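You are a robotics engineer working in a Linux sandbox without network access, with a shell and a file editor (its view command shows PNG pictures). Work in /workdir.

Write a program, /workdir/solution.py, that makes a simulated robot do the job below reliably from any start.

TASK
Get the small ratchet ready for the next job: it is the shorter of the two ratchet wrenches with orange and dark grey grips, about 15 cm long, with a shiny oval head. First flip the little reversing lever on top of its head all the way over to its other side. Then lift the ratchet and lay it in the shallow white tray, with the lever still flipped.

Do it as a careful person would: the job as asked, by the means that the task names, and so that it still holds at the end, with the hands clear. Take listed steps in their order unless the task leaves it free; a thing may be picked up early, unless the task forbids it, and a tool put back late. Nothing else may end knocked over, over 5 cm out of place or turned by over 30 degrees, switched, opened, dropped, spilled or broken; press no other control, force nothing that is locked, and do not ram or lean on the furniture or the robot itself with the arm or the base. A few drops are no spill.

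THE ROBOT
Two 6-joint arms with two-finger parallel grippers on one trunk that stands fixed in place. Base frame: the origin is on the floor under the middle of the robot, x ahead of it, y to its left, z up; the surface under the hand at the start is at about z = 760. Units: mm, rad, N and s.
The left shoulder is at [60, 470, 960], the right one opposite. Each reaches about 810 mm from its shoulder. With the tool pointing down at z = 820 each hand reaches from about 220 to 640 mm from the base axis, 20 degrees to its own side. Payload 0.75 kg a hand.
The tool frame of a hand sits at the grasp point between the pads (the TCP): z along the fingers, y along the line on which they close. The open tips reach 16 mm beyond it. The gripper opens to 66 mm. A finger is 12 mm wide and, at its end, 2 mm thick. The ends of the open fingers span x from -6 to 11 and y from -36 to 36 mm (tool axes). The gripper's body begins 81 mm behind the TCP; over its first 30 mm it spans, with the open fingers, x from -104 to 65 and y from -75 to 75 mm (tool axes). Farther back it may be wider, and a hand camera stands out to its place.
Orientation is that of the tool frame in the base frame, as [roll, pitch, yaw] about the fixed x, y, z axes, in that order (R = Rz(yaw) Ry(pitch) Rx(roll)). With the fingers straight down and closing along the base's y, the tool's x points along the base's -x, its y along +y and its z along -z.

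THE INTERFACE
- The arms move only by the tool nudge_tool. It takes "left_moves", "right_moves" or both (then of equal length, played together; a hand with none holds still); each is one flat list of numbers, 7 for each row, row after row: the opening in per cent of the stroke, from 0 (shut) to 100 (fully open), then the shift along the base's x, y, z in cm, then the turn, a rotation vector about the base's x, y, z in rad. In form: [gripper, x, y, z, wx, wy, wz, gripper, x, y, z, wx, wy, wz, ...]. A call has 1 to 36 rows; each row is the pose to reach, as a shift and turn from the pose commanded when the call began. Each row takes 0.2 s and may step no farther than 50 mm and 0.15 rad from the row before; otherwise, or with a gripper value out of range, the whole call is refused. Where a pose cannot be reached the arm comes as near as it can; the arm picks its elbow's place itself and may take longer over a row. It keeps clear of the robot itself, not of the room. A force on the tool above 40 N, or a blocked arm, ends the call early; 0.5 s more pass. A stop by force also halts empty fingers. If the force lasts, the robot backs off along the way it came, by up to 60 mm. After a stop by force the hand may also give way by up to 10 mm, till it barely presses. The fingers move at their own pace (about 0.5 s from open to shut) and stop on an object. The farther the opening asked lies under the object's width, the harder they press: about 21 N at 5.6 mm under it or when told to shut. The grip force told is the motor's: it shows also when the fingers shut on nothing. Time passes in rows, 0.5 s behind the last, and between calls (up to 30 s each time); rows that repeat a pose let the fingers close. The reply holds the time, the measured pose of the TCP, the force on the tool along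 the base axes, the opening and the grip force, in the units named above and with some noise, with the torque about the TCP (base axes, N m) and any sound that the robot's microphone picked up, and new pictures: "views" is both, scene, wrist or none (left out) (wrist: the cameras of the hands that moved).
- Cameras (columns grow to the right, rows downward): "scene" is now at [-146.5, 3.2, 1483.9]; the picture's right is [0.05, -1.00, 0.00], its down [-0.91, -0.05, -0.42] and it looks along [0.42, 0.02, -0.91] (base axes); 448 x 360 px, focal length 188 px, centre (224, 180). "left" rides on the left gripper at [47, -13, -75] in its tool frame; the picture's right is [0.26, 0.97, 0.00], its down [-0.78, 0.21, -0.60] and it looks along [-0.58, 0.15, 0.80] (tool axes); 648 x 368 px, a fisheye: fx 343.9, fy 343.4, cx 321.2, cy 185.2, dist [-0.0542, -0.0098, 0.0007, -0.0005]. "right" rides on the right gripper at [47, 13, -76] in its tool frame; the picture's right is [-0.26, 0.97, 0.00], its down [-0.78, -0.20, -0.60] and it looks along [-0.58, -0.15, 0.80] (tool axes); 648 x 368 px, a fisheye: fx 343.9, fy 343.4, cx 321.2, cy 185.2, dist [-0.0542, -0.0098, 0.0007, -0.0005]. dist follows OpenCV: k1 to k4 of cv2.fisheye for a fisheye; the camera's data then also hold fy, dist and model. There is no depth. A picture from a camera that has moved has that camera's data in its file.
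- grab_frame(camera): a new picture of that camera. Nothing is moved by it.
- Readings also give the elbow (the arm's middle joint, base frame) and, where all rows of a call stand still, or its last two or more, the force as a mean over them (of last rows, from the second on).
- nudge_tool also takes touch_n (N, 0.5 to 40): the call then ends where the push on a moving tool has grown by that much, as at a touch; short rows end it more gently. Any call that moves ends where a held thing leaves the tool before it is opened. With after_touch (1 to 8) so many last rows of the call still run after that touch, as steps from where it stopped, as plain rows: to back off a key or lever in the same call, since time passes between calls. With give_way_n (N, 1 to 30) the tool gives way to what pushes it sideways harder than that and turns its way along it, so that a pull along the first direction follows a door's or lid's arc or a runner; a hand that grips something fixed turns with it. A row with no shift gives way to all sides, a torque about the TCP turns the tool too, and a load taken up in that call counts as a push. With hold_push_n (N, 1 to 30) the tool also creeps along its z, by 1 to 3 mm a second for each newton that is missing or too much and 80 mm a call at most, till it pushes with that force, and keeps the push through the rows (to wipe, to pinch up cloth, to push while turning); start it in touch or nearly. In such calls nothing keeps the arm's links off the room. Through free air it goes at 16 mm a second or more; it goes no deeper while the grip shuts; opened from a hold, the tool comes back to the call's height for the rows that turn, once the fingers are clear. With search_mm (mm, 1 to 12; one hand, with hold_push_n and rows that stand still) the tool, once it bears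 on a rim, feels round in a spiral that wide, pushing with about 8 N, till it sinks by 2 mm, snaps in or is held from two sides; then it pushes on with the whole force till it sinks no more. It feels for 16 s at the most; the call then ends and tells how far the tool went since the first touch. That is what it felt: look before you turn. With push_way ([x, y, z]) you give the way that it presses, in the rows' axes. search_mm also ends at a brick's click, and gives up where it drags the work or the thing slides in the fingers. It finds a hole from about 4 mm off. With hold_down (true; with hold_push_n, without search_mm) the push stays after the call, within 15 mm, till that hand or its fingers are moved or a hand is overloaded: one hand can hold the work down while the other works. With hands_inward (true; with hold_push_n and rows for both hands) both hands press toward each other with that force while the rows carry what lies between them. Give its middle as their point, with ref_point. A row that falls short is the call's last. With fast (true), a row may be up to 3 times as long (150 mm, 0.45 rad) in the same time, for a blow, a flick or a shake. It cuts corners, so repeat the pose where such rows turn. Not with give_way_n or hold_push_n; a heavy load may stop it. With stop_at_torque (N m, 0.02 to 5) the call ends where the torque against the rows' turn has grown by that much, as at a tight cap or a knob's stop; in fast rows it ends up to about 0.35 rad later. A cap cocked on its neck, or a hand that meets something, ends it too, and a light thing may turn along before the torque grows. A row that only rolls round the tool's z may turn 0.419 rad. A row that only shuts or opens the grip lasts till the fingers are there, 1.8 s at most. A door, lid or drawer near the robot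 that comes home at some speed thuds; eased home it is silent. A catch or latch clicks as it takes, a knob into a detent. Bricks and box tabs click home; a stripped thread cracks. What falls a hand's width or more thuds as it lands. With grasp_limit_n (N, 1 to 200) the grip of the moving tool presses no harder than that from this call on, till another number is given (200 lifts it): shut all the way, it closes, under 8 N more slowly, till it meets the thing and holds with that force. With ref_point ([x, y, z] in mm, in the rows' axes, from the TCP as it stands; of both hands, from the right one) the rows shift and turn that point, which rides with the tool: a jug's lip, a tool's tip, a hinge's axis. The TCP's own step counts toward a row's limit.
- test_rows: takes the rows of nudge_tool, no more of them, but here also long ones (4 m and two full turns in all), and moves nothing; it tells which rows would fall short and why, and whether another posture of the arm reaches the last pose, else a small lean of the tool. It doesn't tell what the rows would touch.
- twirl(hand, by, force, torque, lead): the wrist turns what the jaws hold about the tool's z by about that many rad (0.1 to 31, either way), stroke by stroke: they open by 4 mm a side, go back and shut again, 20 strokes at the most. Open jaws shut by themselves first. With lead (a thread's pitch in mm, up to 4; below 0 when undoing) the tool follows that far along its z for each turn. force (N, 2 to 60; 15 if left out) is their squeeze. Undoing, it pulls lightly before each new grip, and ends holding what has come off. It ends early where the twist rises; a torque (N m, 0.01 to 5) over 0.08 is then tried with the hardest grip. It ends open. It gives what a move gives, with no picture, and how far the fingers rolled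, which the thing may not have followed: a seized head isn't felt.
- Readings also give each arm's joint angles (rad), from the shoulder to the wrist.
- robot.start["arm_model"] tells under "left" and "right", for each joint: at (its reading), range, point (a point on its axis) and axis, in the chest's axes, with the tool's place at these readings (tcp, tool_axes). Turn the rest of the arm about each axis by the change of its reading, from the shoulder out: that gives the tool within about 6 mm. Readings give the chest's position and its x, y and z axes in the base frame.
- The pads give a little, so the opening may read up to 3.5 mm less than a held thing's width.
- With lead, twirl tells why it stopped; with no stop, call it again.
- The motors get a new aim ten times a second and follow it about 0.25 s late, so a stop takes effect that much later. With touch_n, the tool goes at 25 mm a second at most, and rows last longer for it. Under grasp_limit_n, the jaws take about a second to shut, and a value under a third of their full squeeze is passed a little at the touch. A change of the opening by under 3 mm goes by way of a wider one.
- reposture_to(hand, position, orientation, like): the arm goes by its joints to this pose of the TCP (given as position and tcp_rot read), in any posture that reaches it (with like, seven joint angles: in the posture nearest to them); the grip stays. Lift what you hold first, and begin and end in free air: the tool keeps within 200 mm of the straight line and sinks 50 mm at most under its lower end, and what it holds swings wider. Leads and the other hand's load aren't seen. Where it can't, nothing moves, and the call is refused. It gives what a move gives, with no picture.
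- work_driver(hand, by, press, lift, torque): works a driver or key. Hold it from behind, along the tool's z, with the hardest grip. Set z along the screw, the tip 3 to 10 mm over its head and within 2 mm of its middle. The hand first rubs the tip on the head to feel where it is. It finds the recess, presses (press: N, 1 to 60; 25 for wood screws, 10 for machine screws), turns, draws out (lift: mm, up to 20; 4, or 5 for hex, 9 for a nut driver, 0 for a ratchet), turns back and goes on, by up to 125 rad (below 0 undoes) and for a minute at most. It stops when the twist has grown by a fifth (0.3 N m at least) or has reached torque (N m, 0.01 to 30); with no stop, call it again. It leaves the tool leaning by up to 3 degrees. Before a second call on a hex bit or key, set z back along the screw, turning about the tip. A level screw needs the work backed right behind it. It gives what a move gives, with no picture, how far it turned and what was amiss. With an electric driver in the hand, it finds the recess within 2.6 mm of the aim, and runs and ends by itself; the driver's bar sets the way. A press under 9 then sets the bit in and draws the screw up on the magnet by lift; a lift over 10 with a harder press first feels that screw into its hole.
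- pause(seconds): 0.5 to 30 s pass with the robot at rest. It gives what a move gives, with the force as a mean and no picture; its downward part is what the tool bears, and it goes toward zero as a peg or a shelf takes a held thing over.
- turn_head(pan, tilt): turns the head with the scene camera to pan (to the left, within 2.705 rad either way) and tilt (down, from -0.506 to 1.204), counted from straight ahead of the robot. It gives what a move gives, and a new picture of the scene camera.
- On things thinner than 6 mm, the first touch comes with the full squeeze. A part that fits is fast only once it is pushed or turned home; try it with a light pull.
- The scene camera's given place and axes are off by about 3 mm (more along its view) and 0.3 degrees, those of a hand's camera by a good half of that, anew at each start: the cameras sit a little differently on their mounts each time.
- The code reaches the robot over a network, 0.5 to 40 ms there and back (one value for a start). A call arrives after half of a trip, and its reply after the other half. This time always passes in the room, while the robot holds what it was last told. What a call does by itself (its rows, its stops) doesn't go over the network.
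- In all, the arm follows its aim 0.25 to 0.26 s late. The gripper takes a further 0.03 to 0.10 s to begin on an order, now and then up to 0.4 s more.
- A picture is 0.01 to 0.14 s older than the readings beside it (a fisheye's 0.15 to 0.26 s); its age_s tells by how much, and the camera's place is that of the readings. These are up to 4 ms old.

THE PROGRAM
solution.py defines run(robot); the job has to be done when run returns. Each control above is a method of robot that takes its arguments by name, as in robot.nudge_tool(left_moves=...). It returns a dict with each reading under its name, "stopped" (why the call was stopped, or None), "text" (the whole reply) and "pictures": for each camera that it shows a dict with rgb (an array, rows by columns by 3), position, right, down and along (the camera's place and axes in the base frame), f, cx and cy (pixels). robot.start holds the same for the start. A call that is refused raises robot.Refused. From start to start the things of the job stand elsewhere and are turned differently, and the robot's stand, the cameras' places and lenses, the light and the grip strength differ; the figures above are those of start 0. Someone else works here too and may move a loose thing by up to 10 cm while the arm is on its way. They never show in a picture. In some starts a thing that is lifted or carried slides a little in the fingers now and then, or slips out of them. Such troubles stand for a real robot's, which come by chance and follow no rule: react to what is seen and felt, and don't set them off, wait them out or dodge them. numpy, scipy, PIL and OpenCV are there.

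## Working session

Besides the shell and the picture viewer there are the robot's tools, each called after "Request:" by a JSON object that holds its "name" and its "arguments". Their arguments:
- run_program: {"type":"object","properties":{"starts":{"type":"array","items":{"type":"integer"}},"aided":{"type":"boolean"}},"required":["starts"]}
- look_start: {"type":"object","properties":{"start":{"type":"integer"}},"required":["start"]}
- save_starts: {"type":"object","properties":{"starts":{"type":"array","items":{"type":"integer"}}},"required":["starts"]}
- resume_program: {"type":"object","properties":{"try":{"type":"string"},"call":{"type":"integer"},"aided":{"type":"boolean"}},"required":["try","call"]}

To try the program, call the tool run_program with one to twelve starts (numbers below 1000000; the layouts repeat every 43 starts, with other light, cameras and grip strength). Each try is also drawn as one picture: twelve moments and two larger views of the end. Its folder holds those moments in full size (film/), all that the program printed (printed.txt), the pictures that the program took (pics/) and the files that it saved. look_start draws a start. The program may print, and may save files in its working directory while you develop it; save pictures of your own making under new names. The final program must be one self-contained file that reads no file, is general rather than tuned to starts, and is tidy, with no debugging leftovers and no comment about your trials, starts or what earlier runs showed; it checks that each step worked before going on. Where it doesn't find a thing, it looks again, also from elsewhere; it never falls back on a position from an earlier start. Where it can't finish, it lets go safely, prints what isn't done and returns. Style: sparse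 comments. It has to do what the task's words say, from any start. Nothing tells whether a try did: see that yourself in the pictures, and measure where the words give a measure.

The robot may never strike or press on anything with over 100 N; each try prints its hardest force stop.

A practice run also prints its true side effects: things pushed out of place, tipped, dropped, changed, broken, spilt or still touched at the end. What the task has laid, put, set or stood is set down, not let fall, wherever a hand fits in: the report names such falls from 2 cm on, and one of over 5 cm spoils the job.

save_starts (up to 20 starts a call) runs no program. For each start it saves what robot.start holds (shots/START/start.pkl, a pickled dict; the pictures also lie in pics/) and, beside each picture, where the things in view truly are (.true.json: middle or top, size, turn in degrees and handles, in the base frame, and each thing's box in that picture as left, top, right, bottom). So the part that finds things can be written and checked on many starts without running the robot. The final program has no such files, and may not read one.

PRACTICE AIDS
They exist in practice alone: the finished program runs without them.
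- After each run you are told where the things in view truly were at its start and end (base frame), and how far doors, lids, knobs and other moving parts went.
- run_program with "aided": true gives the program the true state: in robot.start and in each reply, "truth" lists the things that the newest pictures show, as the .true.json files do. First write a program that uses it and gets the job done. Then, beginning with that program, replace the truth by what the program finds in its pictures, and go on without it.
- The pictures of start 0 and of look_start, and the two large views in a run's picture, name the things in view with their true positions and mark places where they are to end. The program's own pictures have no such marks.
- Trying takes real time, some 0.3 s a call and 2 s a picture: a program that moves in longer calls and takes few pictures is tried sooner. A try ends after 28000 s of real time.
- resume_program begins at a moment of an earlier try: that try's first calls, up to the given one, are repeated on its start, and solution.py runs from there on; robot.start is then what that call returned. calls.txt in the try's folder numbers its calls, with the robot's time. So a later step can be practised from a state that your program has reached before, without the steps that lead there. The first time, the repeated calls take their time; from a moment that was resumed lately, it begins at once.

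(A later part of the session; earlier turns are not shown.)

Request:
{"name": "run_program", "arguments": {"starts": [60,61,63,64,66,67,68,69,70,71,72,73]}}

```text
start 60: the program ran to its end; ended at 140 s after 100 calls; force stops 0; side effects: none; picture: runs/024_start60/film.png
truly, at the start (base frame, mm): small ratchet middle [384.0, 146.0, 771.0], turned 60.0 degrees; spares tray top [467.0, -101.0, 763.0], turned -2.0 degrees; spares tray middle [467.0, -101.0, 771.0], turned -2.0 degrees; star bit socket middle [345.0, 100.0, 791.0], turned 60.0 degrees; small ratchet drive middle [351.0, 97.0, 779.0], turned to 0.0 degrees (shut 0.0, open 360.0); long spline bit middle [618.0, 279.0, 774.0], turned -102.0 degrees; long spline bit middle [633.0, 275.0, 774.0], turned -102.0 degrees; spinner handle middle [635.0, 456.0, 772.0], turned 100.0 degrees; long hex bit middle [648.0, 273.0, 774.0], turned -102.0 degrees; long hex bit middle [664.0, 269.0, 774.0], turned -102.0 degrees; loose bolt middle [587.0, -237.0, 768.0], turned 68.0 degrees; loose bolt middle [581.0, -262.0, 768.0], turned -21.0 degrees; big ratchet middle [713.0, 356.0, 778.0], turned 177.0 degrees; long star bit middle [701.0, 261.0, 774.0], turned -102.0 degrees; bit case middle [706.0, 266.0, 770.0], turned -102.0 degrees; long star bit middle [718.0, 258.0, 774.0], turned -102.0 degrees
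truly, at the end (base frame, mm): small ratchet reverse lever middle [521.0, -97.0, 770.0], turned to 25.0 degrees (shut -25.0, open 25.0); small ratchet middle [478.0, -100.0, 775.0], turned 177.0 degrees; spares tray top [466.0, -104.0, 763.0], turned -2.0 degrees; loose bolt middle [583.0, -329.0, 768.0], turned -33.0 degrees; loose bolt middle [581.0, -262.0, 768.0], turned -21.0 degrees; spares tray middle [466.0, -104.0, 771.0], turned -2.0 degrees; loose bolt middle [606.0, -301.0, 768.0], turned 111.0 degrees; loose bolt middle [587.0, -237.0, 768.0], turned 68.0 degrees; star bit socket middle [535.0, -120.0, 793.0], turned 177.0 degrees; bolt tray middle [610.0, -280.0, 770.0], turned -88.0 degrees; loose bolt middle [612.0, -273.0, 768.0], turned 13.0 degrees; spinner handle middle [635.0, 456.0, 772.0], turned 100.0 degrees; loose bolt middle [634.0, -291.0, 768.0], turned -37.0 degrees; small ratchet release button middle [537.0, -99.0, 772.0], slid to -0.0 (shut 0.0, open 3.0); loose bolt middle [636.0, -238.0, 768.0], turned -86.0 degrees; big ratchet middle [713.0, 356.0, 778.0], turned 177.0 degrees
truly, parts that move: small ratchet drive turns from 0 (shut) to 360 (open) degrees: 0 at the start, 0 to 0 on the way, -0 at the end; bit case catch turns from 0 (shut) to 25 (open) degrees: -0 at the start, -0 to -0 on the way, -0 at the end; bit case lid turns from 0 (shut) to 180 (open) degrees: 180 at the start, 180 to 180 on the way, 180 at the end; small ratchet reverse lever turns from -25 (shut) to 25 (open) degrees: -25 at the start, -25 to 25 on the way, 25 at the end; small ratchet release button slides from 0 (shut) to 3 (open) mm: -0 at the start, -0 to -0 on the way, -0 at the end; test pump slides from 0 (shut) to 55 (open) mm: -0 at the start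, -0 to -0 on the way, -0 at the end; vent valve turns from 0 (shut) to 90 (open) degrees: 0 at the start, 0 to 0 on the way, 0 at the end; outlet gauge needle turns from -135 (shut) to 135 (open) degrees: -135 at the start, -135 to -135 on the way, -135 at the end
[100] end t 140.0 calls 100 pictures 26

start 61: the program ran to its end; ended at 107 s after 80 calls; force stops 0; side effects: none; picture: runs/024_start61/film.png
truly, at the start (base frame, mm): small ratchet reverse lever middle [302.0, 93.0, 764.0], turned to -25.0 degrees (shut -25.0, open 25.0); small ratchet middle [345.0, 89.0, 771.0], turned -12.0 degrees; spares tray top [502.0, -213.0, 763.0], turned -148.0 degrees; star bit socket middle [289.0, 112.0, 791.0], turned -12.0 degrees; small ratchet drive middle [288.0, 105.0, 779.0], turned to 0.0 degrees (shut 0.0, open 360.0); spares tray middle [502.0, -213.0, 771.0], turned -148.0 degrees; long spline bit middle [618.0, 128.0, 774.0], turned -102.0 degrees; loose bolt middle [587.0, -387.0, 768.0], turned 68.0 degrees; long spline bit middle [633.0, 125.0, 774.0], turned -102.0 degrees; long hex bit middle [648.0, 123.0, 774.0], turned -102.0 degrees; spinner handle middle [635.0, 306.0, 772.0], turned 100.0 degrees; loose bolt middle [636.0, -388.0, 768.0], turned -86.0 degrees; long hex bit middle [664.0, 119.0, 774.0], turned -102.0 degrees; bit case lid middle [682.0, 2.0, 772.0], turned to 180.0 degrees (shut 0.0, open 180.0); bolt tray middle [610.0, -430.0, 770.0], turned -88.0 degrees; long star bit middle [701.0, 111.0, 774.0], turned -102.0 degrees
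truly, at the end (base frame, mm): small ratchet reverse lever middle [537.0, -187.0, 769.0], turned to 25.0 degrees (shut -25.0, open 25.0); small ratchet middle [501.0, -211.0, 775.0], turned -152.0 degrees; spares tray top [502.0, -213.0, 763.0], turned -148.0 degrees; spares tray middle [502.0, -213.0, 771.0], turned -148.0 degrees; star bit socket middle [560.0, -196.0, 794.0], turned -152.0 degrees; loose bolt middle [580.0, -413.0, 768.0], turned -21.0 degrees; loose bolt middle [587.0, -387.0, 768.0], turned 68.0 degrees; small ratchet release button middle [552.0, -180.0, 770.0], slid to -0.0 (shut 0.0, open 3.0); spinner handle middle [635.0, 306.0, 772.0], turned 100.0 degrees; loose bolt middle [583.0, -479.0, 768.0], turned -33.0 degrees; loose bolt middle [612.0, -423.0, 768.0], turned 13.0 degrees; loose bolt middle [606.0, -452.0, 768.0], turned 111.0 degrees; bolt tray middle [610.0, -430.0, 770.0], turned -88.0 degrees; loose bolt middle [636.0, -388.0, 768.0], turned -86.0 degrees; reducer cover middle [646.0, 371.0, 766.0], turned -90.0 degrees; reducer body middle [647.0, 462.0, 783.0], turned -90.0 degrees
truly, parts that move: small ratchet reverse lever turns from -25 (shut) to 25 (open) degrees: -25 at the start, -25 to 25 on the way, 25 at the end; small ratchet drive turns from 0 (shut) to 360 (open) degrees: 0 at the start, 0 to 0 on the way, -0 at the end; bit case lid turns from 0 (shut) to 180 (open) degrees: 180 at the start, 180 to 180 on the way, 180 at the end; bit case catch turns from 0 (shut) to 25 (open) degrees: -0 at the start, -0 to -0 on the way, -0 at the end; small ratchet release button slides from 0 (shut) to 3 (open) mm: -0 at the start, -0 to -0 on the way, -0 at the end; test pump slides from 0 (shut) to 55 (open) mm: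 -0 at the start, -0 to -0 on the way, -0 at the end; vent valve turns from 0 (shut) to 90 (open) degrees: 0 at the start, 0 to 0 on the way, 0 at the end
[80] end t 106.6 calls 80 pictures 22

start 63: the program ran to its end; ended at 138 s after 107 calls; force stops 0; side effects: none; picture: runs/024_start63/film.png
truly, at the start (base frame, mm): small ratchet middle [319.0, 147.0, 771.0], turned -98.0 degrees; spares tray top [391.0, -142.0, 763.0], turned 52.0 degrees; star bit socket middle [338.0, 204.0, 791.0], turned -98.0 degrees; small ratchet drive middle [332.0, 205.0, 779.0], turned to 0.0 degrees (shut 0.0, open 360.0); spares tray middle [391.0, -142.0, 771.0], turned 52.0 degrees; long spline bit middle [618.0, 179.0, 774.0], turned -102.0 degrees; long spline bit middle [633.0, 175.0, 774.0], turned -102.0 degrees; spinner handle middle [635.0, 356.0, 772.0], turned 100.0 degrees; long hex bit middle [648.0, 173.0, 774.0], turned -102.0 degrees; long hex bit middle [664.0, 169.0, 774.0], turned -102.0 degrees; big ratchet middle [713.0, 256.0, 778.0], turned 177.0 degrees; long star bit middle [701.0, 161.0, 774.0], turned -102.0 degrees; worn sealing ring middle [642.0, 422.0, 769.0], turned -90.0 degrees; reducer cover middle [646.0, 421.0, 766.0], turned -90.0 degrees; bit case middle [706.0, 166.0, 770.0], turned -102.0 degrees; bit case catch middle [656.0, -5.0, 785.0], turned to -0.0 degrees (shut 0.0, open 25.0)
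truly, at the end (base frame, mm): small ratchet reverse lever middle [409.0, -99.0, 770.0], turned to 25.0 degrees (shut -25.0, open 25.0); small ratchet middle [386.0, -136.0, 775.0], turned -129.0 degrees; spares tray top [394.0, -144.0, 763.0], turned 52.0 degrees; spares tray middle [394.0, -144.0, 771.0], turned 52.0 degrees; star bit socket middle [435.0, -101.0, 793.0], turned -129.0 degrees; loose bolt middle [581.0, -362.0, 768.0], turned -21.0 degrees; loose bolt middle [587.0, -337.0, 768.0], turned 68.0 degrees; small ratchet release button middle [419.0, -87.0, 772.0], slid to -0.0 (shut 0.0, open 3.0); bolt tray middle [610.0, -380.0, 770.0], turned -88.0 degrees; spinner handle middle [635.0, 356.0, 772.0], turned 100.0 degrees; long spline bit middle [618.0, 179.0, 774.0], turned -102.0 degrees; reducer cover middle [646.0, 421.0, 766.0], turned -90.0 degrees; long spline bit middle [633.0, 175.0, 774.0], turned -102.0 degrees; long hex bit middle [648.0, 173.0, 774.0], turned -102.0 degrees; reducer body middle [647.0, 512.0, 783.0], turned -90.0 degrees
truly, parts that move: small ratchet drive turns from 0 (shut) to 360 (open) degrees: 0 at the start, 0 to 0 on the way, -0 at the end; bit case catch turns from 0 (shut) to 25 (open) degrees: -0 at the start, -0 to -0 on the way, -0 at the end; bit case lid turns from 0 (shut) to 180 (open) degrees: 180 at the start, 180 to 180 on the way, 180 at the end; small ratchet reverse lever turns from -25 (shut) to 25 (open) degrees: -25 at the start, -25 to 25 on the way, 25 at the end; small ratchet release button slides from 0 (shut) to 3 (open) mm: -0 at the start, -0 to -0 on the way, -0 at the end; vent valve turns from 0 (shut) to 90 (open) degrees: 0 at the start, 0 to 0 on the way, 0 at the end; test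 pump slides from 0 (shut) to 55 (open) mm: -0 at the start, -0 to -0 on the way, -0 at the end
[107] end t 138.2 calls 107 pictures 27

start 64: the program ran to its end; ended at 138 s after 98 calls; force stops 0; side effects: none; picture: runs/024_start64/film.png
truly, at the start (base frame, mm): small ratchet reverse lever middle [346.0, 61.0, 764.0], turned to -25.0 degrees (shut -25.0, open 25.0); small ratchet middle [382.0, 86.0, 771.0], turned 30.0 degrees; spares tray top [535.0, -190.0, 763.0], turned -17.0 degrees; spares tray middle [535.0, -190.0, 771.0], turned -17.0 degrees; star bit socket middle [325.0, 66.0, 791.0], turned 30.0 degrees; small ratchet drive middle [328.0, 60.0, 779.0], turned to 0.0 degrees (shut 0.0, open 360.0); loose bolt middle [637.0, -387.0, 768.0], turned 68.0 degrees; loose bolt middle [631.0, -412.0, 768.0], turned -21.0 degrees; loose bolt middle [662.0, -423.0, 768.0], turned 13.0 degrees; loose bolt middle [686.0, -388.0, 768.0], turned -86.0 degrees; bolt tray middle [660.0, -430.0, 770.0], turned -88.0 degrees; loose bolt middle [656.0, -451.0, 768.0], turned 111.0 degrees; loose bolt middle [684.0, -441.0, 768.0], turned -37.0 degrees; bit case catch middle [706.0, -55.0, 785.0], turned to -0.0 degrees (shut 0.0, open 25.0); loose bolt middle [684.0, -481.0, 768.0], turned 115.0 degrees; test pump middle [845.0, -370.0, 941.0], slid to -0.0 (shut 0.0, open 55.0)
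truly, at the end (base frame, mm): small ratchet reverse lever middle [582.0, -202.0, 769.0], turned to 25.0 degrees (shut -25.0, open 25.0); small ratchet middle [541.0, -187.0, 775.0], turned 154.0 degrees; spares tray top [535.0, -190.0, 763.0], turned -17.0 degrees; spares tray middle [535.0, -190.0, 771.0], turned -17.0 degrees; star bit socket middle [588.0, -225.0, 794.0], turned 154.0 degrees; small ratchet release button middle [596.0, -209.0, 770.0], slid to -0.0 (shut 0.0, open 3.0); loose bolt middle [631.0, -412.0, 768.0], turned -21.0 degrees; loose bolt middle [637.0, -387.0, 768.0], turned 68.0 degrees; spinner handle middle [685.0, 306.0, 772.0], turned 100.0 degrees; loose bolt middle [633.0, -479.0, 768.0], turned -33.0 degrees; loose bolt middle [656.0, -451.0, 768.0], turned 111.0 degrees; loose bolt middle [662.0, -423.0, 768.0], turned 13.0 degrees; bolt tray middle [660.0, -430.0, 770.0], turned -88.0 degrees; loose bolt middle [684.0, -441.0, 768.0], turned -37.0 degrees; reducer cover middle [696.0, 371.0, 766.0], turned -90.0 degrees
truly, parts that move: small ratchet reverse lever turns from -25 (shut) to 25 (open) degrees: -25 at the start, -25 to 25 on the way, 25 at the end; small ratchet drive turns from 0 (shut) to 360 (open) degrees: 0 at the start, 0 to 0 on the way, -0 at the end; bit case catch turns from 0 (shut) to 25 (open) degrees: -0 at the start, -0 to -0 on the way, -0 at the end; test pump slides from 0 (shut) to 55 (open) mm: -0 at the start, -0 to -0 on the way, -0 at the end; bit case lid turns from 0 (shut) to 180 (open) degrees: 180 at the start, 180 to 180 on the way, 180 at the end; small ratchet release button slides from 0 (shut) to 3 (open) mm: -0 at the start, -0 to -0 on the way, -0 at the end; vent valve turns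 from 0 (shut) to 90 (open) degrees: 0 at the start, 0 to 0 on the way, 0 at the end
[98] end t 138.2 calls 98 pictures 26

start 66: the program ran to its end; ended at 103 s after 74 calls; force stops 0; side effects: none; picture: runs/024_start66/film.png
truly, at the start (base frame, mm): small ratchet middle [347.0, -2.0, 771.0], turned 166.0 degrees; spares tray top [302.0, -174.0, 763.0], turned 88.0 degrees; star bit socket middle [402.0, -26.0, 791.0], turned 166.0 degrees; spares tray middle [302.0, -174.0, 771.0], turned 88.0 degrees; long spline bit middle [618.0, 79.0, 774.0], turned -102.0 degrees; loose bolt middle [587.0, -437.0, 768.0], turned 68.0 degrees; long spline bit middle [633.0, 75.0, 774.0], turned -102.0 degrees; long hex bit middle [648.0, 73.0, 774.0], turned -102.0 degrees; spinner handle middle [635.0, 256.0, 772.0], turned 100.0 degrees; long hex bit middle [664.0, 69.0, 774.0], turned -102.0 degrees; loose bolt middle [636.0, -438.0, 768.0], turned -86.0 degrees; loose bolt middle [612.0, -473.0, 768.0], turned 13.0 degrees; bolt tray middle [610.0, -480.0, 770.0], turned -88.0 degrees; long star bit middle [701.0, 61.0, 774.0], turned -102.0 degrees; bit case lid middle [682.0, -48.0, 772.0], turned to 180.0 degrees (shut 0.0, open 180.0); big ratchet middle [713.0, 156.0, 778.0], turned 177.0 degrees
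truly, at the end (base frame, mm): small ratchet reverse lever middle [296.0, -131.0, 769.0], turned to 25.0 degrees (shut -25.0, open 25.0); small ratchet middle [299.0, -175.0, 775.0], turned -93.0 degrees; spares tray top [307.0, -173.0, 763.0], turned 88.0 degrees; spares tray middle [307.0, -173.0, 771.0], turned 88.0 degrees; star bit socket middle [315.0, -116.0, 794.0], turned -93.0 degrees; small ratchet drive middle [307.0, -116.0, 783.0], turned to 0.0 degrees (shut 0.0, open 360.0); small ratchet release button middle [297.0, -115.0, 770.0], slid to -0.0 (shut 0.0, open 3.0); loose bolt middle [587.0, -437.0, 768.0], turned 68.0 degrees; loose bolt middle [581.0, -462.0, 768.0], turned -21.0 degrees; spinner handle middle [635.0, 256.0, 772.0], turned 100.0 degrees; loose bolt middle [612.0, -473.0, 768.0], turned 13.0 degrees; bolt tray middle [610.0, -480.0, 770.0], turned -88.0 degrees; loose bolt middle [606.0, -501.0, 768.0], turned 111.0 degrees; loose bolt middle [583.0, -529.0, 768.0], turned -33.0 degrees; loose bolt middle [636.0, -438.0, 768.0], turned -86.0 degrees; reducer cover middle [646.0, 321.0, 766.0], turned -90.0 degrees
truly, parts that move: bit case lid turns from 0 (shut) to 180 (open) degrees: 180 at the start, 180 to 180 on the way, 180 at the end; test pump slides from 0 (shut) to 55 (open) mm: -0 at the start, -0 to -0 on the way, -0 at the end; small ratchet drive turns from 0 (shut) to 360 (open) degrees: 0 at the start, 0 to 0 on the way, 0 at the end; bit case catch turns from 0 (shut) to 25 (open) degrees: -0 at the start, -0 to -0 on the way, -0 at the end; small ratchet reverse lever turns from -25 (shut) to 25 (open) degrees: -25 at the start, -25 to 25 on the way, 25 at the end; small ratchet release button slides from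 0 (shut) to 3 (open) mm: -0 at the start, -0 to -0 on the way, -0 at the end
[74] end t 102.9 calls 74 pictures 22

start 67: the program ran to its end; ended at 139 s after 100 calls; force stops 0; side effects: none; picture: runs/024_start67/film.png
truly, at the start (base frame, mm): small ratchet middle [477.0, 58.0, 771.0], turned -74.0 degrees; spares tray top [442.0, -135.0, 763.0], turned -45.0 degrees; star bit socket middle [471.0, 118.0, 791.0], turned -74.0 degrees; small ratchet drive middle [465.0, 116.0, 779.0], turned to 0.0 degrees (shut 0.0, open 360.0); spares tray middle [442.0, -135.0, 771.0], turned -45.0 degrees; spinner handle middle [635.0, 256.0, 772.0], turned 100.0 degrees; long spline bit middle [618.0, 78.0, 774.0], turned -102.0 degrees; long spline bit middle [633.0, 75.0, 774.0], turned -102.0 degrees; long hex bit middle [648.0, 73.0, 774.0], turned -102.0 degrees; worn sealing ring middle [642.0, 322.0, 769.0], turned -90.0 degrees; reducer cover middle [646.0, 321.0, 766.0], turned -90.0 degrees; bit case catch middle [656.0, -105.0, 785.0], turned to -0.0 degrees (shut 0.0, open 25.0); long hex bit middle [664.0, 69.0, 774.0], turned -102.0 degrees; big ratchet middle [713.0, 156.0, 778.0], turned 177.0 degrees; long star bit middle [701.0, 61.0, 774.0], turned -102.0 degrees; small socket middle [717.0, 269.0, 766.0], turned 100.0 degrees
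truly, at the end (base frame, mm): small ratchet reverse lever middle [479.0, -157.0, 770.0], turned to 25.0 degrees (shut -25.0, open 25.0); small ratchet middle [445.0, -129.0, 775.0], turned 132.0 degrees; spares tray top [438.0, -138.0, 763.0], turned -45.0 degrees; star bit socket middle [473.0, -183.0, 793.0], turned 132.0 degrees; small ratchet release button middle [489.0, -169.0, 772.0], slid to -0.0 (shut 0.0, open 3.0); spares tray middle [438.0, -138.0, 771.0], turned -45.0 degrees; loose bolt middle [587.0, -437.0, 768.0], turned 68.0 degrees; loose bolt middle [580.0, -463.0, 768.0], turned -21.0 degrees; spinner handle middle [635.0, 256.0, 772.0], turned 100.0 degrees; bolt tray middle [610.0, -480.0, 770.0], turned -88.0 degrees; loose bolt middle [583.0, -529.0, 768.0], turned -33.0 degrees; reducer cover middle [646.0, 321.0, 766.0], turned -90.0 degrees; reducer body middle [647.0, 412.0, 783.0], turned -90.0 degrees
truly, parts that move: small ratchet drive turns from 0 (shut) to 360 (open) degrees: 0 at the start, 0 to 0 on the way, -0 at the end; bit case catch turns from 0 (shut) to 25 (open) degrees: -0 at the start, -0 to -0 on the way, -0 at the end; bit case lid turns from 0 (shut) to 180 (open) degrees: 180 at the start, 180 to 180 on the way, 180 at the end; small ratchet reverse lever turns from -25 (shut) to 25 (open) degrees: -25 at the start, -25 to 25 on the way, 25 at the end; small ratchet release button slides from 0 (shut) to 3 (open) mm: -0 at the start, -0 to -0 on the way, -0 at the end
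[100] end t 139.2 calls 100 pictures 26

start 68: the program ran to its end; ended at 261 s after 130 calls; force stops 0; side effects: none; picture: runs/024_start68/film.png
truly, at the start (base frame, mm): small ratchet reverse lever middle [381.0, 189.0, 764.0], turned to -25.0 degrees (shut -25.0, open 25.0); small ratchet middle [424.0, 179.0, 771.0], turned -19.0 degrees; spares tray top [304.0, -175.0, 763.0], turned 107.0 degrees; spares tray middle [304.0, -175.0, 771.0], turned 107.0 degrees; star bit socket middle [371.0, 208.0, 791.0], turned -19.0 degrees; small ratchet drive middle [369.0, 202.0, 779.0], turned to 0.0 degrees (shut 0.0, open 360.0); bit case catch middle [606.0, -55.0, 785.0], turned to -0.0 degrees (shut 0.0, open 25.0); spinner handle middle [585.0, 306.0, 772.0], turned 100.0 degrees; long spline bit middle [568.0, 129.0, 774.0], turned -102.0 degrees; long spline bit middle [583.0, 125.0, 774.0], turned -102.0 degrees; long hex bit middle [598.0, 123.0, 774.0], turned -102.0 degrees; bit case lid middle [632.0, 2.0, 772.0], turned to 180.0 degrees (shut 0.0, open 180.0); long hex bit middle [614.0, 119.0, 774.0], turned -102.0 degrees; worn sealing ring middle [592.0, 372.0, 769.0], turned -90.0 degrees; reducer cover middle [596.0, 371.0, 766.0], turned -90.0 degrees; big ratchet middle [663.0, 206.0, 778.0], turned 177.0 degrees
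truly, at the end (base frame, mm): small ratchet reverse lever middle [381.0, 189.0, 764.0], turned to -25.0 degrees (shut -25.0, open 25.0); small ratchet middle [424.0, 179.0, 771.0], turned -19.0 degrees; spares tray top [304.0, -175.0, 763.0], turned 107.0 degrees; star bit socket middle [371.0, 208.0, 791.0], turned -19.0 degrees; small ratchet drive middle [369.0, 202.0, 779.0], turned to 0.0 degrees (shut 0.0, open 360.0); spares tray middle [304.0, -175.0, 771.0], turned 107.0 degrees; loose bolt middle [531.0, -412.0, 768.0], turned -21.0 degrees; loose bolt middle [537.0, -387.0, 768.0], turned 68.0 degrees; spinner handle middle [585.0, 306.0, 772.0], turned 100.0 degrees; loose bolt middle [562.0, -423.0, 768.0], turned 13.0 degrees; loose bolt middle [533.0, -479.0, 768.0], turned -33.0 degrees; loose bolt middle [556.0, -451.0, 768.0], turned 111.0 degrees; bolt tray middle [560.0, -430.0, 770.0], turned -88.0 degrees; loose bolt middle [586.0, -388.0, 768.0], turned -86.0 degrees; worn sealing ring middle [592.0, 372.0, 769.0], turned -90.0 degrees; reducer cover middle [596.0, 371.0, 766.0], turned -90.0 degrees
truly, parts that move: small ratchet reverse lever turns from -25 (shut) to 25 (open) degrees: -25 at the start, -25 to -25 on the way, -25 at the end; small ratchet drive turns from 0 (shut) to 360 (open) degrees: 0 at the start, 0 to 0 on the way, 0 at the end; bit case catch turns from 0 (shut) to 25 (open) degrees: -0 at the start, -0 to -0 on the way, -0 at the end; bit case lid turns from 0 (shut) to 180 (open) degrees: 180 at the start, 180 to 180 on the way, 180 at the end
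[16] Trouble: the ratchet is not where it was seen
[26] Trouble: the ratchet is not where it was seen
[36] Trouble: the ratchet is not where it was seen
[46] Trouble: the ratchet is not where it was seen
[56] Trouble: the ratchet is not where it was seen
[66] Trouble: the ratchet is not where it was seen
[76] Trouble: the ratchet is not where it was seen
[86] Trouble: the ratchet is not where it was seen
[96] Trouble: the ratchet is not where it was seen
[106] Trouble: the ratchet is not where it was seen
[116] Trouble: the ratchet is not where it was seen
[126] Trouble: the ratchet is not where it was seen
[130] Not done: flipping the lever, laying the ratchet in the tray
[130] end t 261.1 calls 130 pictures 40

start 69: the program ran to its end; ended at 115 s after 92 calls; force stops 0; side effects: none; picture: runs/024_start69/film.png
truly, at the start (base frame, mm): small ratchet middle [385.0, 64.0, 771.0], turned 26.0 degrees; spares tray top [352.0, -101.0, 763.0], turned 179.0 degrees; star bit socket middle [327.0, 47.0, 791.0], turned 26.0 degrees; spares tray middle [352.0, -101.0, 771.0], turned 179.0 degrees; small ratchet drive middle [330.0, 42.0, 779.0], turned to 0.0 degrees (shut 0.0, open 360.0); long spline bit middle [618.0, 78.0, 774.0], turned -102.0 degrees; long spline bit middle [633.0, 75.0, 774.0], turned -102.0 degrees; spinner handle middle [635.0, 256.0, 772.0], turned 100.0 degrees; long hex bit middle [648.0, 73.0, 774.0], turned -102.0 degrees; bit case catch middle [656.0, -105.0, 785.0], turned to -0.0 degrees (shut 0.0, open 25.0); long hex bit middle [664.0, 69.0, 774.0], turned -102.0 degrees; big ratchet middle [713.0, 156.0, 778.0], turned 177.0 degrees; long star bit middle [701.0, 61.0, 774.0], turned -102.0 degrees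; worn sealing ring middle [642.0, 322.0, 769.0], turned -90.0 degrees; reducer cover middle [646.0, 321.0, 766.0], turned -90.0 degrees; bit case middle [707.0, 66.0, 770.0], turned -102.0 degrees
truly, at the end (base frame, mm): small ratchet reverse lever middle [301.0, -106.0, 770.0], turned to 25.0 degrees (shut -25.0, open 25.0); small ratchet middle [344.0, -98.0, 775.0], turned 3.0 degrees; spares tray top [352.0, -98.0, 763.0], turned 179.0 degrees; small ratchet drive middle [285.0, -95.0, 783.0], turned to -0.0 degrees (shut 0.0, open 360.0); star bit socket middle [285.0, -85.0, 793.0], turned 3.0 degrees; spares tray middle [352.0, -98.0, 771.0], turned 179.0 degrees; loose bolt middle [587.0, -437.0, 768.0], turned 68.0 degrees; loose bolt middle [580.0, -463.0, 768.0], turned -21.0 degrees; spinner handle middle [635.0, 256.0, 772.0], turned 100.0 degrees; loose bolt middle [612.0, -473.0, 768.0], turned 13.0 degrees; bolt tray middle [610.0, -480.0, 770.0], turned -88.0 degrees; loose bolt middle [606.0, -502.0, 768.0], turned 111.0 degrees; loose bolt middle [583.0, -529.0, 768.0], turned -33.0 degrees; reducer cover middle [646.0, 321.0, 766.0], turned -90.0 degrees; reducer body middle [647.0, 412.0, 783.0], turned -90.0 degrees; loose bolt middle [634.0, -491.0, 768.0], turned -37.0 degrees
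truly, parts that move: small ratchet drive turns from 0 (shut) to 360 (open) degrees: 0 at the start, 0 to 0 on the way, -0 at the end; bit case catch turns from 0 (shut) to 25 (open) degrees: -0 at the start, -0 to -0 on the way, -0 at the end; bit case lid turns from 0 (shut) to 180 (open) degrees: 180 at the start, 180 to 180 on the way, 180 at the end; small ratchet reverse lever turns from -25 (shut) to 25 (open) degrees: -25 at the start, -25 to 25 on the way, 25 at the end; pressure screw turns from 0 (shut) to 720 (open) degrees: 0 at the start, 0 to 0 on the way, 0 at the end; small ratchet release button slides from 0 (shut) to 3 (open) mm: -0 at the start, -0 to -0 on the way, -0 at the end
[92] end t 114.7 calls 92 pictures 25

start 70: the program ran to its end; ended at 137 s after 102 calls; force stops 0; side effects: none; picture: runs/024_start70/film.png
truly, at the start (base frame, mm): small ratchet middle [435.0, 175.0, 771.0], turned 76.0 degrees; spares tray top [478.0, -125.0, 763.0], turned -28.0 degrees; star bit socket middle [411.0, 120.0, 791.0], turned 76.0 degrees; small ratchet drive middle [417.0, 118.0, 779.0], turned to 0.0 degrees (shut 0.0, open 360.0); spares tray middle [478.0, -125.0, 771.0], turned -28.0 degrees; spinner handle middle [635.0, 306.0, 772.0], turned 100.0 degrees; long spline bit middle [618.0, 128.0, 774.0], turned -102.0 degrees; long spline bit middle [633.0, 125.0, 774.0], turned -102.0 degrees; long hex bit middle [648.0, 123.0, 774.0], turned -102.0 degrees; long hex bit middle [664.0, 119.0, 774.0], turned -102.0 degrees; worn sealing ring middle [642.0, 372.0, 769.0], turned -90.0 degrees; reducer cover middle [646.0, 371.0, 766.0], turned -90.0 degrees; big ratchet middle [713.0, 206.0, 778.0], turned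 177.0 degrees; long star bit middle [701.0, 111.0, 774.0], turned -102.0 degrees; bit case middle [707.0, 116.0, 770.0], turned -102.0 degrees; small socket middle [717.0, 319.0, 766.0], turned 100.0 degrees
truly, at the end (base frame, mm): small ratchet reverse lever middle [515.0, -142.0, 770.0], turned to 25.0 degrees (shut -25.0, open 25.0); small ratchet middle [474.0, -126.0, 775.0], turned 151.0 degrees; spares tray top [477.0, -128.0, 763.0], turned -28.0 degrees; star bit socket middle [519.0, -168.0, 793.0], turned 151.0 degrees; spares tray middle [477.0, -128.0, 771.0], turned -28.0 degrees; loose bolt middle [587.0, -387.0, 768.0], turned 68.0 degrees; small ratchet release button middle [529.0, -150.0, 772.0], slid to -0.0 (shut 0.0, open 3.0); spinner handle middle [635.0, 306.0, 772.0], turned 100.0 degrees; bolt tray middle [610.0, -430.0, 770.0], turned -88.0 degrees; reducer cover middle [646.0, 371.0, 766.0], turned -90.0 degrees; reducer body middle [647.0, 462.0, 783.0], turned -90.0 degrees; long spline bit middle [618.0, 128.0, 774.0], turned -102.0 degrees; long spline bit middle [633.0, 125.0, 774.0], turned -102.0 degrees
truly, parts that move: small ratchet drive turns from 0 (shut) to 360 (open) degrees: 0 at the start, 0 to 0 on the way, 0 at the end; bit case catch turns from 0 (shut) to 25 (open) degrees: -0 at the start, -0 to -0 on the way, -0 at the end; bit case lid turns from 0 (shut) to 180 (open) degrees: 180 at the start, 180 to 180 on the way, 180 at the end; small ratchet reverse lever turns from -25 (shut) to 25 (open) degrees: -25 at the start, -25 to 25 on the way, 25 at the end; small ratchet release button slides from 0 (shut) to 3 (open) mm: -0 at the start, -0 to -0 on the way, -0 at the end; vent valve turns from 0 (shut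) to 90 (open) degrees: 0 at the start, 0 to 0 on the way, 0 at the end
[102] end t 137.3 calls 102 pictures 26

start 71: the program ran to its end; ended at 138 s after 103 calls; force stops 0; side effects: none; picture: runs/024_start71/film.png
truly, at the start (base frame, mm): small ratchet middle [428.0, 120.0, 771.0], turned 112.0 degrees; spares tray top [408.0, -118.0, 763.0], turned -33.0 degrees; spares tray middle [408.0, -118.0, 771.0], turned -33.0 degrees; star bit socket middle [441.0, 61.0, 791.0], turned 112.0 degrees; long spline bit middle [618.0, 78.0, 774.0], turned -102.0 degrees; spinner handle middle [635.0, 256.0, 772.0], turned 100.0 degrees; long spline bit middle [633.0, 75.0, 774.0], turned -102.0 degrees; bit case catch middle [656.0, -105.0, 785.0], turned to -0.0 degrees (shut 0.0, open 25.0); long hex bit middle [648.0, 73.0, 774.0], turned -102.0 degrees; long hex bit middle [664.0, 69.0, 774.0], turned -102.0 degrees; bit case lid middle [682.0, -48.0, 772.0], turned to 180.0 degrees (shut 0.0, open 180.0); worn sealing ring middle [642.0, 322.0, 769.0], turned -90.0 degrees; big ratchet middle [713.0, 156.0, 778.0], turned 177.0 degrees; reducer cover middle [646.0, 321.0, 766.0], turned -90.0 degrees; long star bit middle [701.0, 61.0, 774.0], turned -102.0 degrees
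truly, at the end (base frame, mm): small ratchet reverse lever middle [444.0, -132.0, 770.0], turned to 25.0 degrees (shut -25.0, open 25.0); small ratchet middle [404.0, -113.0, 775.0], turned 147.0 degrees; spares tray top [406.0, -122.0, 763.0], turned -34.0 degrees; star bit socket middle [445.0, -158.0, 793.0], turned 147.0 degrees; small ratchet release button middle [457.0, -141.0, 772.0], slid to -0.0 (shut 0.0, open 3.0); spares tray middle [406.0, -122.0, 771.0], turned -34.0 degrees; loose bolt middle [587.0, -437.0, 768.0], turned 68.0 degrees; loose bolt middle [580.0, -463.0, 768.0], turned -21.0 degrees; spinner handle middle [635.0, 256.0, 772.0], turned 100.0 degrees; bolt tray middle [610.0, -480.0, 770.0], turned -88.0 degrees; loose bolt middle [606.0, -502.0, 768.0], turned 111.0 degrees; loose bolt middle [583.0, -529.0, 768.0], turned -33.0 degrees; loose bolt middle [636.0, -438.0, 768.0], turned -86.0 degrees; reducer cover middle [646.0, 321.0, 766.0], turned -90.0 degrees; reducer body middle [647.0, 412.0, 783.0], turned -90.0 degrees
truly, parts that move: bit case catch turns from 0 (shut) to 25 (open) degrees: -0 at the start, -0 to -0 on the way, -0 at the end; bit case lid turns from 0 (shut) to 180 (open) degrees: 180 at the start, 180 to 180 on the way, 180 at the end; small ratchet drive turns from 0 (shut) to 360 (open) degrees: 0 at the start, 0 to 0 on the way, 0 at the end; small ratchet reverse lever turns from -25 (shut) to 25 (open) degrees: -25 at the start, -25 to 25 on the way, 25 at the end; small ratchet release button slides from 0 (shut) to 3 (open) mm: -0 at the start, -0 to -0 on the way, -0 at the end
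[103] end t 137.6 calls 103 pictures 27

start 72: the program ran to its end; ended at 145 s after 119 calls; force stops 0; side effects: none; picture: runs/024_start72/film.png
truly, at the start (base frame, mm): small ratchet middle [485.0, 25.0, 771.0], turned -172.0 degrees; spares tray top [470.0, -187.0, 763.0], turned -161.0 degrees; star bit socket middle [545.0, 22.0, 791.0], turned -172.0 degrees; spares tray middle [470.0, -187.0, 771.0], turned -161.0 degrees; long spline bit middle [618.0, 78.0, 774.0], turned -102.0 degrees; long spline bit middle [633.0, 75.0, 774.0], turned -102.0 degrees; long hex bit middle [648.0, 73.0, 774.0], turned -102.0 degrees; spinner handle middle [635.0, 256.0, 772.0], turned 100.0 degrees; long hex bit middle [664.0, 69.0, 774.0], turned -102.0 degrees; long star bit middle [701.0, 61.0, 774.0], turned -102.0 degrees; bit case catch middle [656.0, -105.0, 785.0], turned to -0.0 degrees (shut 0.0, open 25.0); big ratchet middle [713.0, 156.0, 778.0], turned 177.0 degrees; bit case lid middle [682.0, -48.0, 772.0], turned to 180.0 degrees (shut 0.0, open 180.0); bit case middle [707.0, 66.0, 770.0], turned -102.0 degrees; long star bit middle [718.0, 58.0, 774.0], turned -102.0 degrees; worn sealing ring middle [642.0, 322.0, 769.0], turned -90.0 degrees
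truly, at the end (base frame, mm): small ratchet reverse lever middle [503.0, -159.0, 770.0], turned to 24.9 degrees (shut -25.0, open 25.0); small ratchet middle [466.0, -182.0, 775.0], turned -155.0 degrees; spares tray top [470.0, -187.0, 763.0], turned -161.0 degrees; spares tray middle [470.0, -187.0, 771.0], turned -161.0 degrees; star bit socket middle [526.0, -172.0, 793.0], turned -155.0 degrees; small ratchet release button middle [517.0, -152.0, 772.0], slid to -0.0 (shut 0.0, open 3.0); loose bolt middle [587.0, -437.0, 768.0], turned 68.0 degrees; loose bolt middle [580.0, -463.0, 768.0], turned -21.0 degrees; spinner handle middle [635.0, 256.0, 772.0], turned 100.0 degrees; loose bolt middle [612.0, -473.0, 768.0], turned 13.0 degrees; bolt tray middle [610.0, -480.0, 770.0], turned -88.0 degrees; loose bolt middle [606.0, -502.0, 768.0], turned 111.0 degrees; loose bolt middle [583.0, -529.0, 768.0], turned -33.0 degrees; loose bolt middle [636.0, -438.0, 768.0], turned -86.0 degrees; reducer cover middle [646.0, 321.0, 766.0], turned -90.0 degrees; reducer body middle [647.0, 412.0, 783.0], turned -90.0 degrees
truly, parts that move: bit case catch turns from 0 (shut) to 25 (open) degrees: -0 at the start, -0 to -0 on the way, -0 at the end; bit case lid turns from 0 (shut) to 180 (open) degrees: 180 at the start, 180 to 180 on the way, 180 at the end; small ratchet drive turns from 0 (shut) to 360 (open) degrees: 0 at the start, 0 to 0 on the way, -0 at the end; small ratchet reverse lever turns from -25 (shut) to 25 (open) degrees: -25 at the start, -25 to 25 on the way, 24.9 at the end; small ratchet release button slides from 0 (shut) to 3 (open) mm: -0 at the start, -0 to -0 on the way, -0 at the end
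[119] end t 145.1 calls 119 pictures 29

start 73: the program ran to its end; ended at 131 s after 97 calls; force stops 0; side effects: none; picture: runs/024_start73/film.png
truly, at the start (base frame, mm): small ratchet middle [300.0, 174.0, 771.0], turned 158.0 degrees; spares tray top [371.0, -163.0, 763.0], turned -172.0 degrees; spares tray middle [371.0, -163.0, 771.0], turned -172.0 degrees; star bit socket middle [351.0, 141.0, 791.0], turned 158.0 degrees; small ratchet drive middle [353.0, 147.0, 779.0], turned to 0.0 degrees (shut 0.0, open 360.0); long spline bit middle [618.0, 178.0, 774.0], turned -102.0 degrees; long spline bit middle [633.0, 175.0, 774.0], turned -102.0 degrees; long hex bit middle [648.0, 173.0, 774.0], turned -102.0 degrees; spinner handle middle [635.0, 356.0, 772.0], turned 100.0 degrees; bit case catch middle [656.0, -5.0, 785.0], turned to -0.0 degrees (shut 0.0, open 25.0); long hex bit middle [664.0, 169.0, 774.0], turned -102.0 degrees; big ratchet middle [713.0, 256.0, 778.0], turned 177.0 degrees; long star bit middle [701.0, 161.0, 774.0], turned -102.0 degrees; bit case middle [707.0, 166.0, 770.0], turned -102.0 degrees; bit case lid middle [682.0, 52.0, 772.0], turned to 180.0 degrees (shut 0.0, open 180.0); long star bit middle [718.0, 158.0, 774.0], turned -102.0 degrees
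truly, at the end (base frame, mm): small ratchet reverse lever middle [396.0, -141.0, 769.0], turned to 25.0 degrees (shut -25.0, open 25.0); small ratchet middle [354.0, -152.0, 775.0], turned -171.0 degrees; spares tray top [373.0, -167.0, 763.0], turned -172.0 degrees; star bit socket middle [415.0, -156.0, 794.0], turned -171.0 degrees; spares tray middle [373.0, -167.0, 771.0], turned -172.0 degrees; small ratchet release button middle [412.0, -138.0, 770.0], slid to -0.0 (shut 0.0, open 3.0); loose bolt middle [580.0, -363.0, 768.0], turned -21.0 degrees; loose bolt middle [587.0, -337.0, 768.0], turned 68.0 degrees; loose bolt middle [583.0, -429.0, 768.0], turned -33.0 degrees; spinner handle middle [635.0, 356.0, 772.0], turned 100.0 degrees; bolt tray middle [610.0, -380.0, 770.0], turned -88.0 degrees; loose bolt middle [636.0, -338.0, 768.0], turned -86.0 degrees; long spline bit middle [618.0, 178.0, 774.0], turned -102.0 degrees; reducer cover middle [646.0, 421.0, 766.0], turned -90.0 degrees; long spline bit middle [633.0, 175.0, 774.0], turned -102.0 degrees; long hex bit middle [648.0, 173.0, 774.0], turned -102.0 degrees
truly, parts that move: small ratchet drive turns from 0 (shut) to 360 (open) degrees: 0 at the start, 0 to 0 on the way, 0 at the end; bit case catch turns from 0 (shut) to 25 (open) degrees: -0 at the start, -0 to -0 on the way, -0 at the end; bit case lid turns from 0 (shut) to 180 (open) degrees: 180 at the start, 180 to 180 on the way, 180 at the end; small ratchet reverse lever turns from -25 (shut) to 25 (open) degrees: -25 at the start, -25 to 25 on the way, 25 at the end; small ratchet release button slides from 0 (shut) to 3 (open) mm: -0 at the start, -0 to -0 on the way, -0 at the end; pressure screw turns from 0 (shut) to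 720 (open) degrees: 0 at the start, 0 to 0 on the way, 0 at the end
[97] end t 131.4 calls 97 pictures 26
```

```bash
cd /workdir/dev; ls; cat build.sh; cat runs/024_start68/dbg.txt 2>/dev/null | head -60; ls /workdir; ls /workdir/runs | tail -15
```

```text
arm.py
arm0.py
arm_old.py
build.sh
cam.py
data.py
dev.py
head.py
job.py
job_old.py
kinc.py
lib.py
mont.py
old
plate.py
spy.py
sum.sh
t10.py
t11.py
t12.py
t13.py
t14.py
t15.py
t16.py
t3.py
t4.py
t5.py
t6.py
t7.py
t8.py
t9.py
v1.py
v2.py
v3.py
v4.py
vis.py
vis_old.py
x1.py
x2.py
cd /workdir/dev; (cat head.py kinc.py cam.py vis.py arm.py job.py; echo; echo "RESUME = ${1:-None}"; cat dev.py $2) > ../solution.py; python3 -c "import ast;ast.parse(open('/workdir/solution.py').read())"
dev
pics
runs
shots
solution.py
start0
tmp
023_start57
023_start58
023_start59
024_start60
024_start61
024_start63
024_start64
024_start66
024_start67
024_start68
024_start69
024_start70
024_start71
024_start72
024_start73
```

```bash
cd /workdir/dev; wc -l head.py kinc.py cam.py vis.py arm.py job.py dev.py; cat head.py kinc.py cam.py
```

```text
   70 head.py
   58 kinc.py
   49 cam.py
  376 vis.py
  246 arm.py
  380 job.py
   62 dev.py
 1241 total
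"""Flips the small ratchet's reversing lever and lays the ratchet in the white tray.

The ratchet lies on its lever, so one hand holds it up while a fingertip of the other pushes the lever over.
The arms' readings are coarse, so every close move is aimed with the moving hand's own camera.
A pose is a pair (position, rotation matrix); lengths are in mm.
"""
import copy
import re

import cv2
import numpy as np
from scipy import ndimage as ndi
from scipy.spatial.transform import Rotation as Rot

UP = np.array([0, 0, 1.])
STROKE = 66.
TABLE = 760.
RIM = TABLE + 22


class Trouble(Exception):
    pass


# ---------------------------------------------------------------- geometry

def unit(v):
    v = np.asarray(v, float)
    return v / np.linalg.norm(v)


def level(v):
    return unit([v[0], v[1], 0])


def rv(v):
    return cv2.Rodrigues(np.asarray(v, float))[0]


def logr(R):
    return Rot.from_matrix(R).as_rotvec()


def frame(z, x):
    z = unit(z)
    x = unit(x - np.dot(x, z) * z)
    return np.column_stack([x, np.cross(z, x), z])


def join(a, b):
    return a[0] + a[1] @ b[0], a[1] @ b[1]


def inverse(a):
    return -a[1].T @ a[0], a[1].T


def points(pose, local):
    return pose[0] + np.asarray(local, float) @ pose[1].T


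def grid(*axes):
    return np.stack(np.meshgrid(*axes, indexing='ij'), -1).reshape(-1, len(axes))


def corner(a, b, r):
    """Signed distance to the quadrant a < 0, b < 0, rounded by r."""
    return np.hypot(np.maximum(a + r, 0), np.maximum(b + r, 0)) + np.minimum(np.maximum(a, b) + r, 0) - r


class Kin:
    """Kinematics of one arm: waist, shoulder, elbow and three wrist joints that meet in a point."""
    USED = [0, 1, 3, 4, 5, 6]

    def __init__(self, start, side):
        model = start['arm_model'][side]
        C, c = np.array(start['chest axes']).T, np.array(start['chest position'])
        self.at = np.array(model['at'])[self.USED]
        self.lo, self.hi = np.array(model['range'])[self.USED].T
        self.point = np.array(model['point'])[self.USED] @ C.T + c
        self.axis = np.array([unit(C @ model['axis'][i]) for i in self.USED])
        self.tool = C @ model['tcp'] + c, Rot.from_matrix(C @ np.array(model['tool_axes']).T).as_matrix()
        tcp, _, pts, axes = self.chain(np.zeros(6))
        self.shoulder, self.way = pts[1], np.sign(axes[0, 2])
        upper = pts[2] - pts[1]
        self.upper, self.crook = np.linalg.norm(upper), np.arctan2(upper[0], upper[2])
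        self.fore, self.hand = np.linalg.norm(pts[4] - pts[2]), np.linalg.norm(tcp - pts[4])

    def chain(self, q):
        link, pts, axes = (np.zeros(3), np.eye(3)), [], []
        for point, axis, angle in zip(self.point, self.axis, q - self.at):
            pts.append(points(link, point))
            axes.append(link[1] @ axis)
            R = rv(axis * angle)
            link = join(link, (point - R @ point, R))
        return *join(link, self.tool), np.array(pts), np.array(axes)

    def fk(self, q):
        return self.chain(q)[:2]

    def jacobian(self, q):
        p, _, pts, axes = self.chain(q)
        return np.vstack([np.cross(axes, p - pts).T, axes.T])

    def wrist(self, pose):
        return pose[0] - self.hand * pose[1][:, 2] - self.shoulder

    def spare(self, pose):
        """How much farther the arm could stretch."""
        return self.upper + self.fore - np.linalg.norm(self.wrist(pose))

    def ik(self, pose):
        w, a, b = self.wrist(pose), self.upper, self.fore
        waist = np.arctan2(w[1], w[0])
        bend = np.arccos(np.clip((w @ w - a * a - b * b) / (2 * a * b), -1, 1))
        slope = np.arctan2(np.hypot(w[0], w[1]), w[2]) - np.arctan2(b * np.sin(bend), a + b * np.cos(bend))
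        M = (rv(UP * waist) @ rv([0, slope + bend, 0])).T @ pose[1]
        wrist = np.arctan2(M[1, 2], M[0, 2]), np.arccos(np.clip(M[2, 2], -1, 1)), np.arctan2(M[2, 1], -M[2, 0])
        return np.array([waist, slope - self.crook, bend + self.crook, *wrist]) * [self.way, 1, 1, self.way, 1, self.way]

    def margin(self, q):
        """How far the joints are from a stop and the wrist from being straight."""
        return min((q - self.lo).min(), (self.hi - q).min(), q[4] - 0.25)

    def ease(self, pose):
        return min(self.margin(self.ik(pose)), self.spare(pose) / 80)


class Cam:
    """A picture with its camera: position p and axes R (right, down, along) in some frame."""

    def __init__(self, pic):
        self.rgb = np.ascontiguousarray(pic['rgb'][:, :, :3])
        self.p = np.array(pic['position'], float)
        self.R = Rot.from_matrix(np.column_stack([pic['right'], pic['down'], pic['along']])).as_matrix()
        self.f = np.array([pic['f'], pic.get('fy', pic['f'])], float)
        self.k = np.array(pic['dist'], float) if pic.get('model') == 'fisheye' else None
        self.c = np.array([pic['cx'], pic['cy']], float) - (0.5 if self.k is None else 0)
        self.hidden = np.zeros(self.rgb.shape[:2], bool)

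    def bend(self, t):
        s = t * t
        return t * (1 + s * (self.k[0] + s * (self.k[1] + s * (self.k[2] + s * self.k[3]))))

    def project(self, P):
        X = (np.asarray(P, float) - self.p) @ self.R
        if self.k is None:
            return X[..., :2] / np.maximum(X[..., 2:], 1e-6) * self.f + self.c
        r = np.maximum(np.hypot(X[..., 0], X[..., 1]), 1e-9)
        t = np.minimum(np.arctan2(r, X[..., 2]), 1.6)
        return X[..., :2] * (self.bend(t) / r)[..., None] * self.f + self.c

    def ray(self, uv):
        m = (np.asarray(uv, float) - self.c) / self.f
        r = np.maximum(np.hypot(m[..., 0], m[..., 1]), 1e-9)
        if self.k is None:
            t = np.arctan(r)
        else:
            t = r.copy()
            for _ in range(8):
                t = np.minimum(t + r - self.bend(t), 1.6)
        return np.concatenate([m * (np.sin(t) / r)[..., None], np.cos(t)[..., None]], -1) @ self.R.T

    def on_plane(self, uv, z):
        d = self.ray(uv)
        return self.p + d * ((z - self.p[2]) / np.minimum(d[..., 2], -1e-3))[..., None]

    def shows(self, P):
        """Which of these points lie in the picture and aren't hidden."""
        uv = self.project(P)
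        return ndi.map_coordinates(~self.hidden, [uv[..., 1], uv[..., 0]], order=0)

    def within(self, p, R):
        """The same picture with the camera's place given in the frame (p, R)."""
        c = copy.copy(self)
        c.p, c.R = R.T @ (self.p - p), R.T @ self.R
        return c
```

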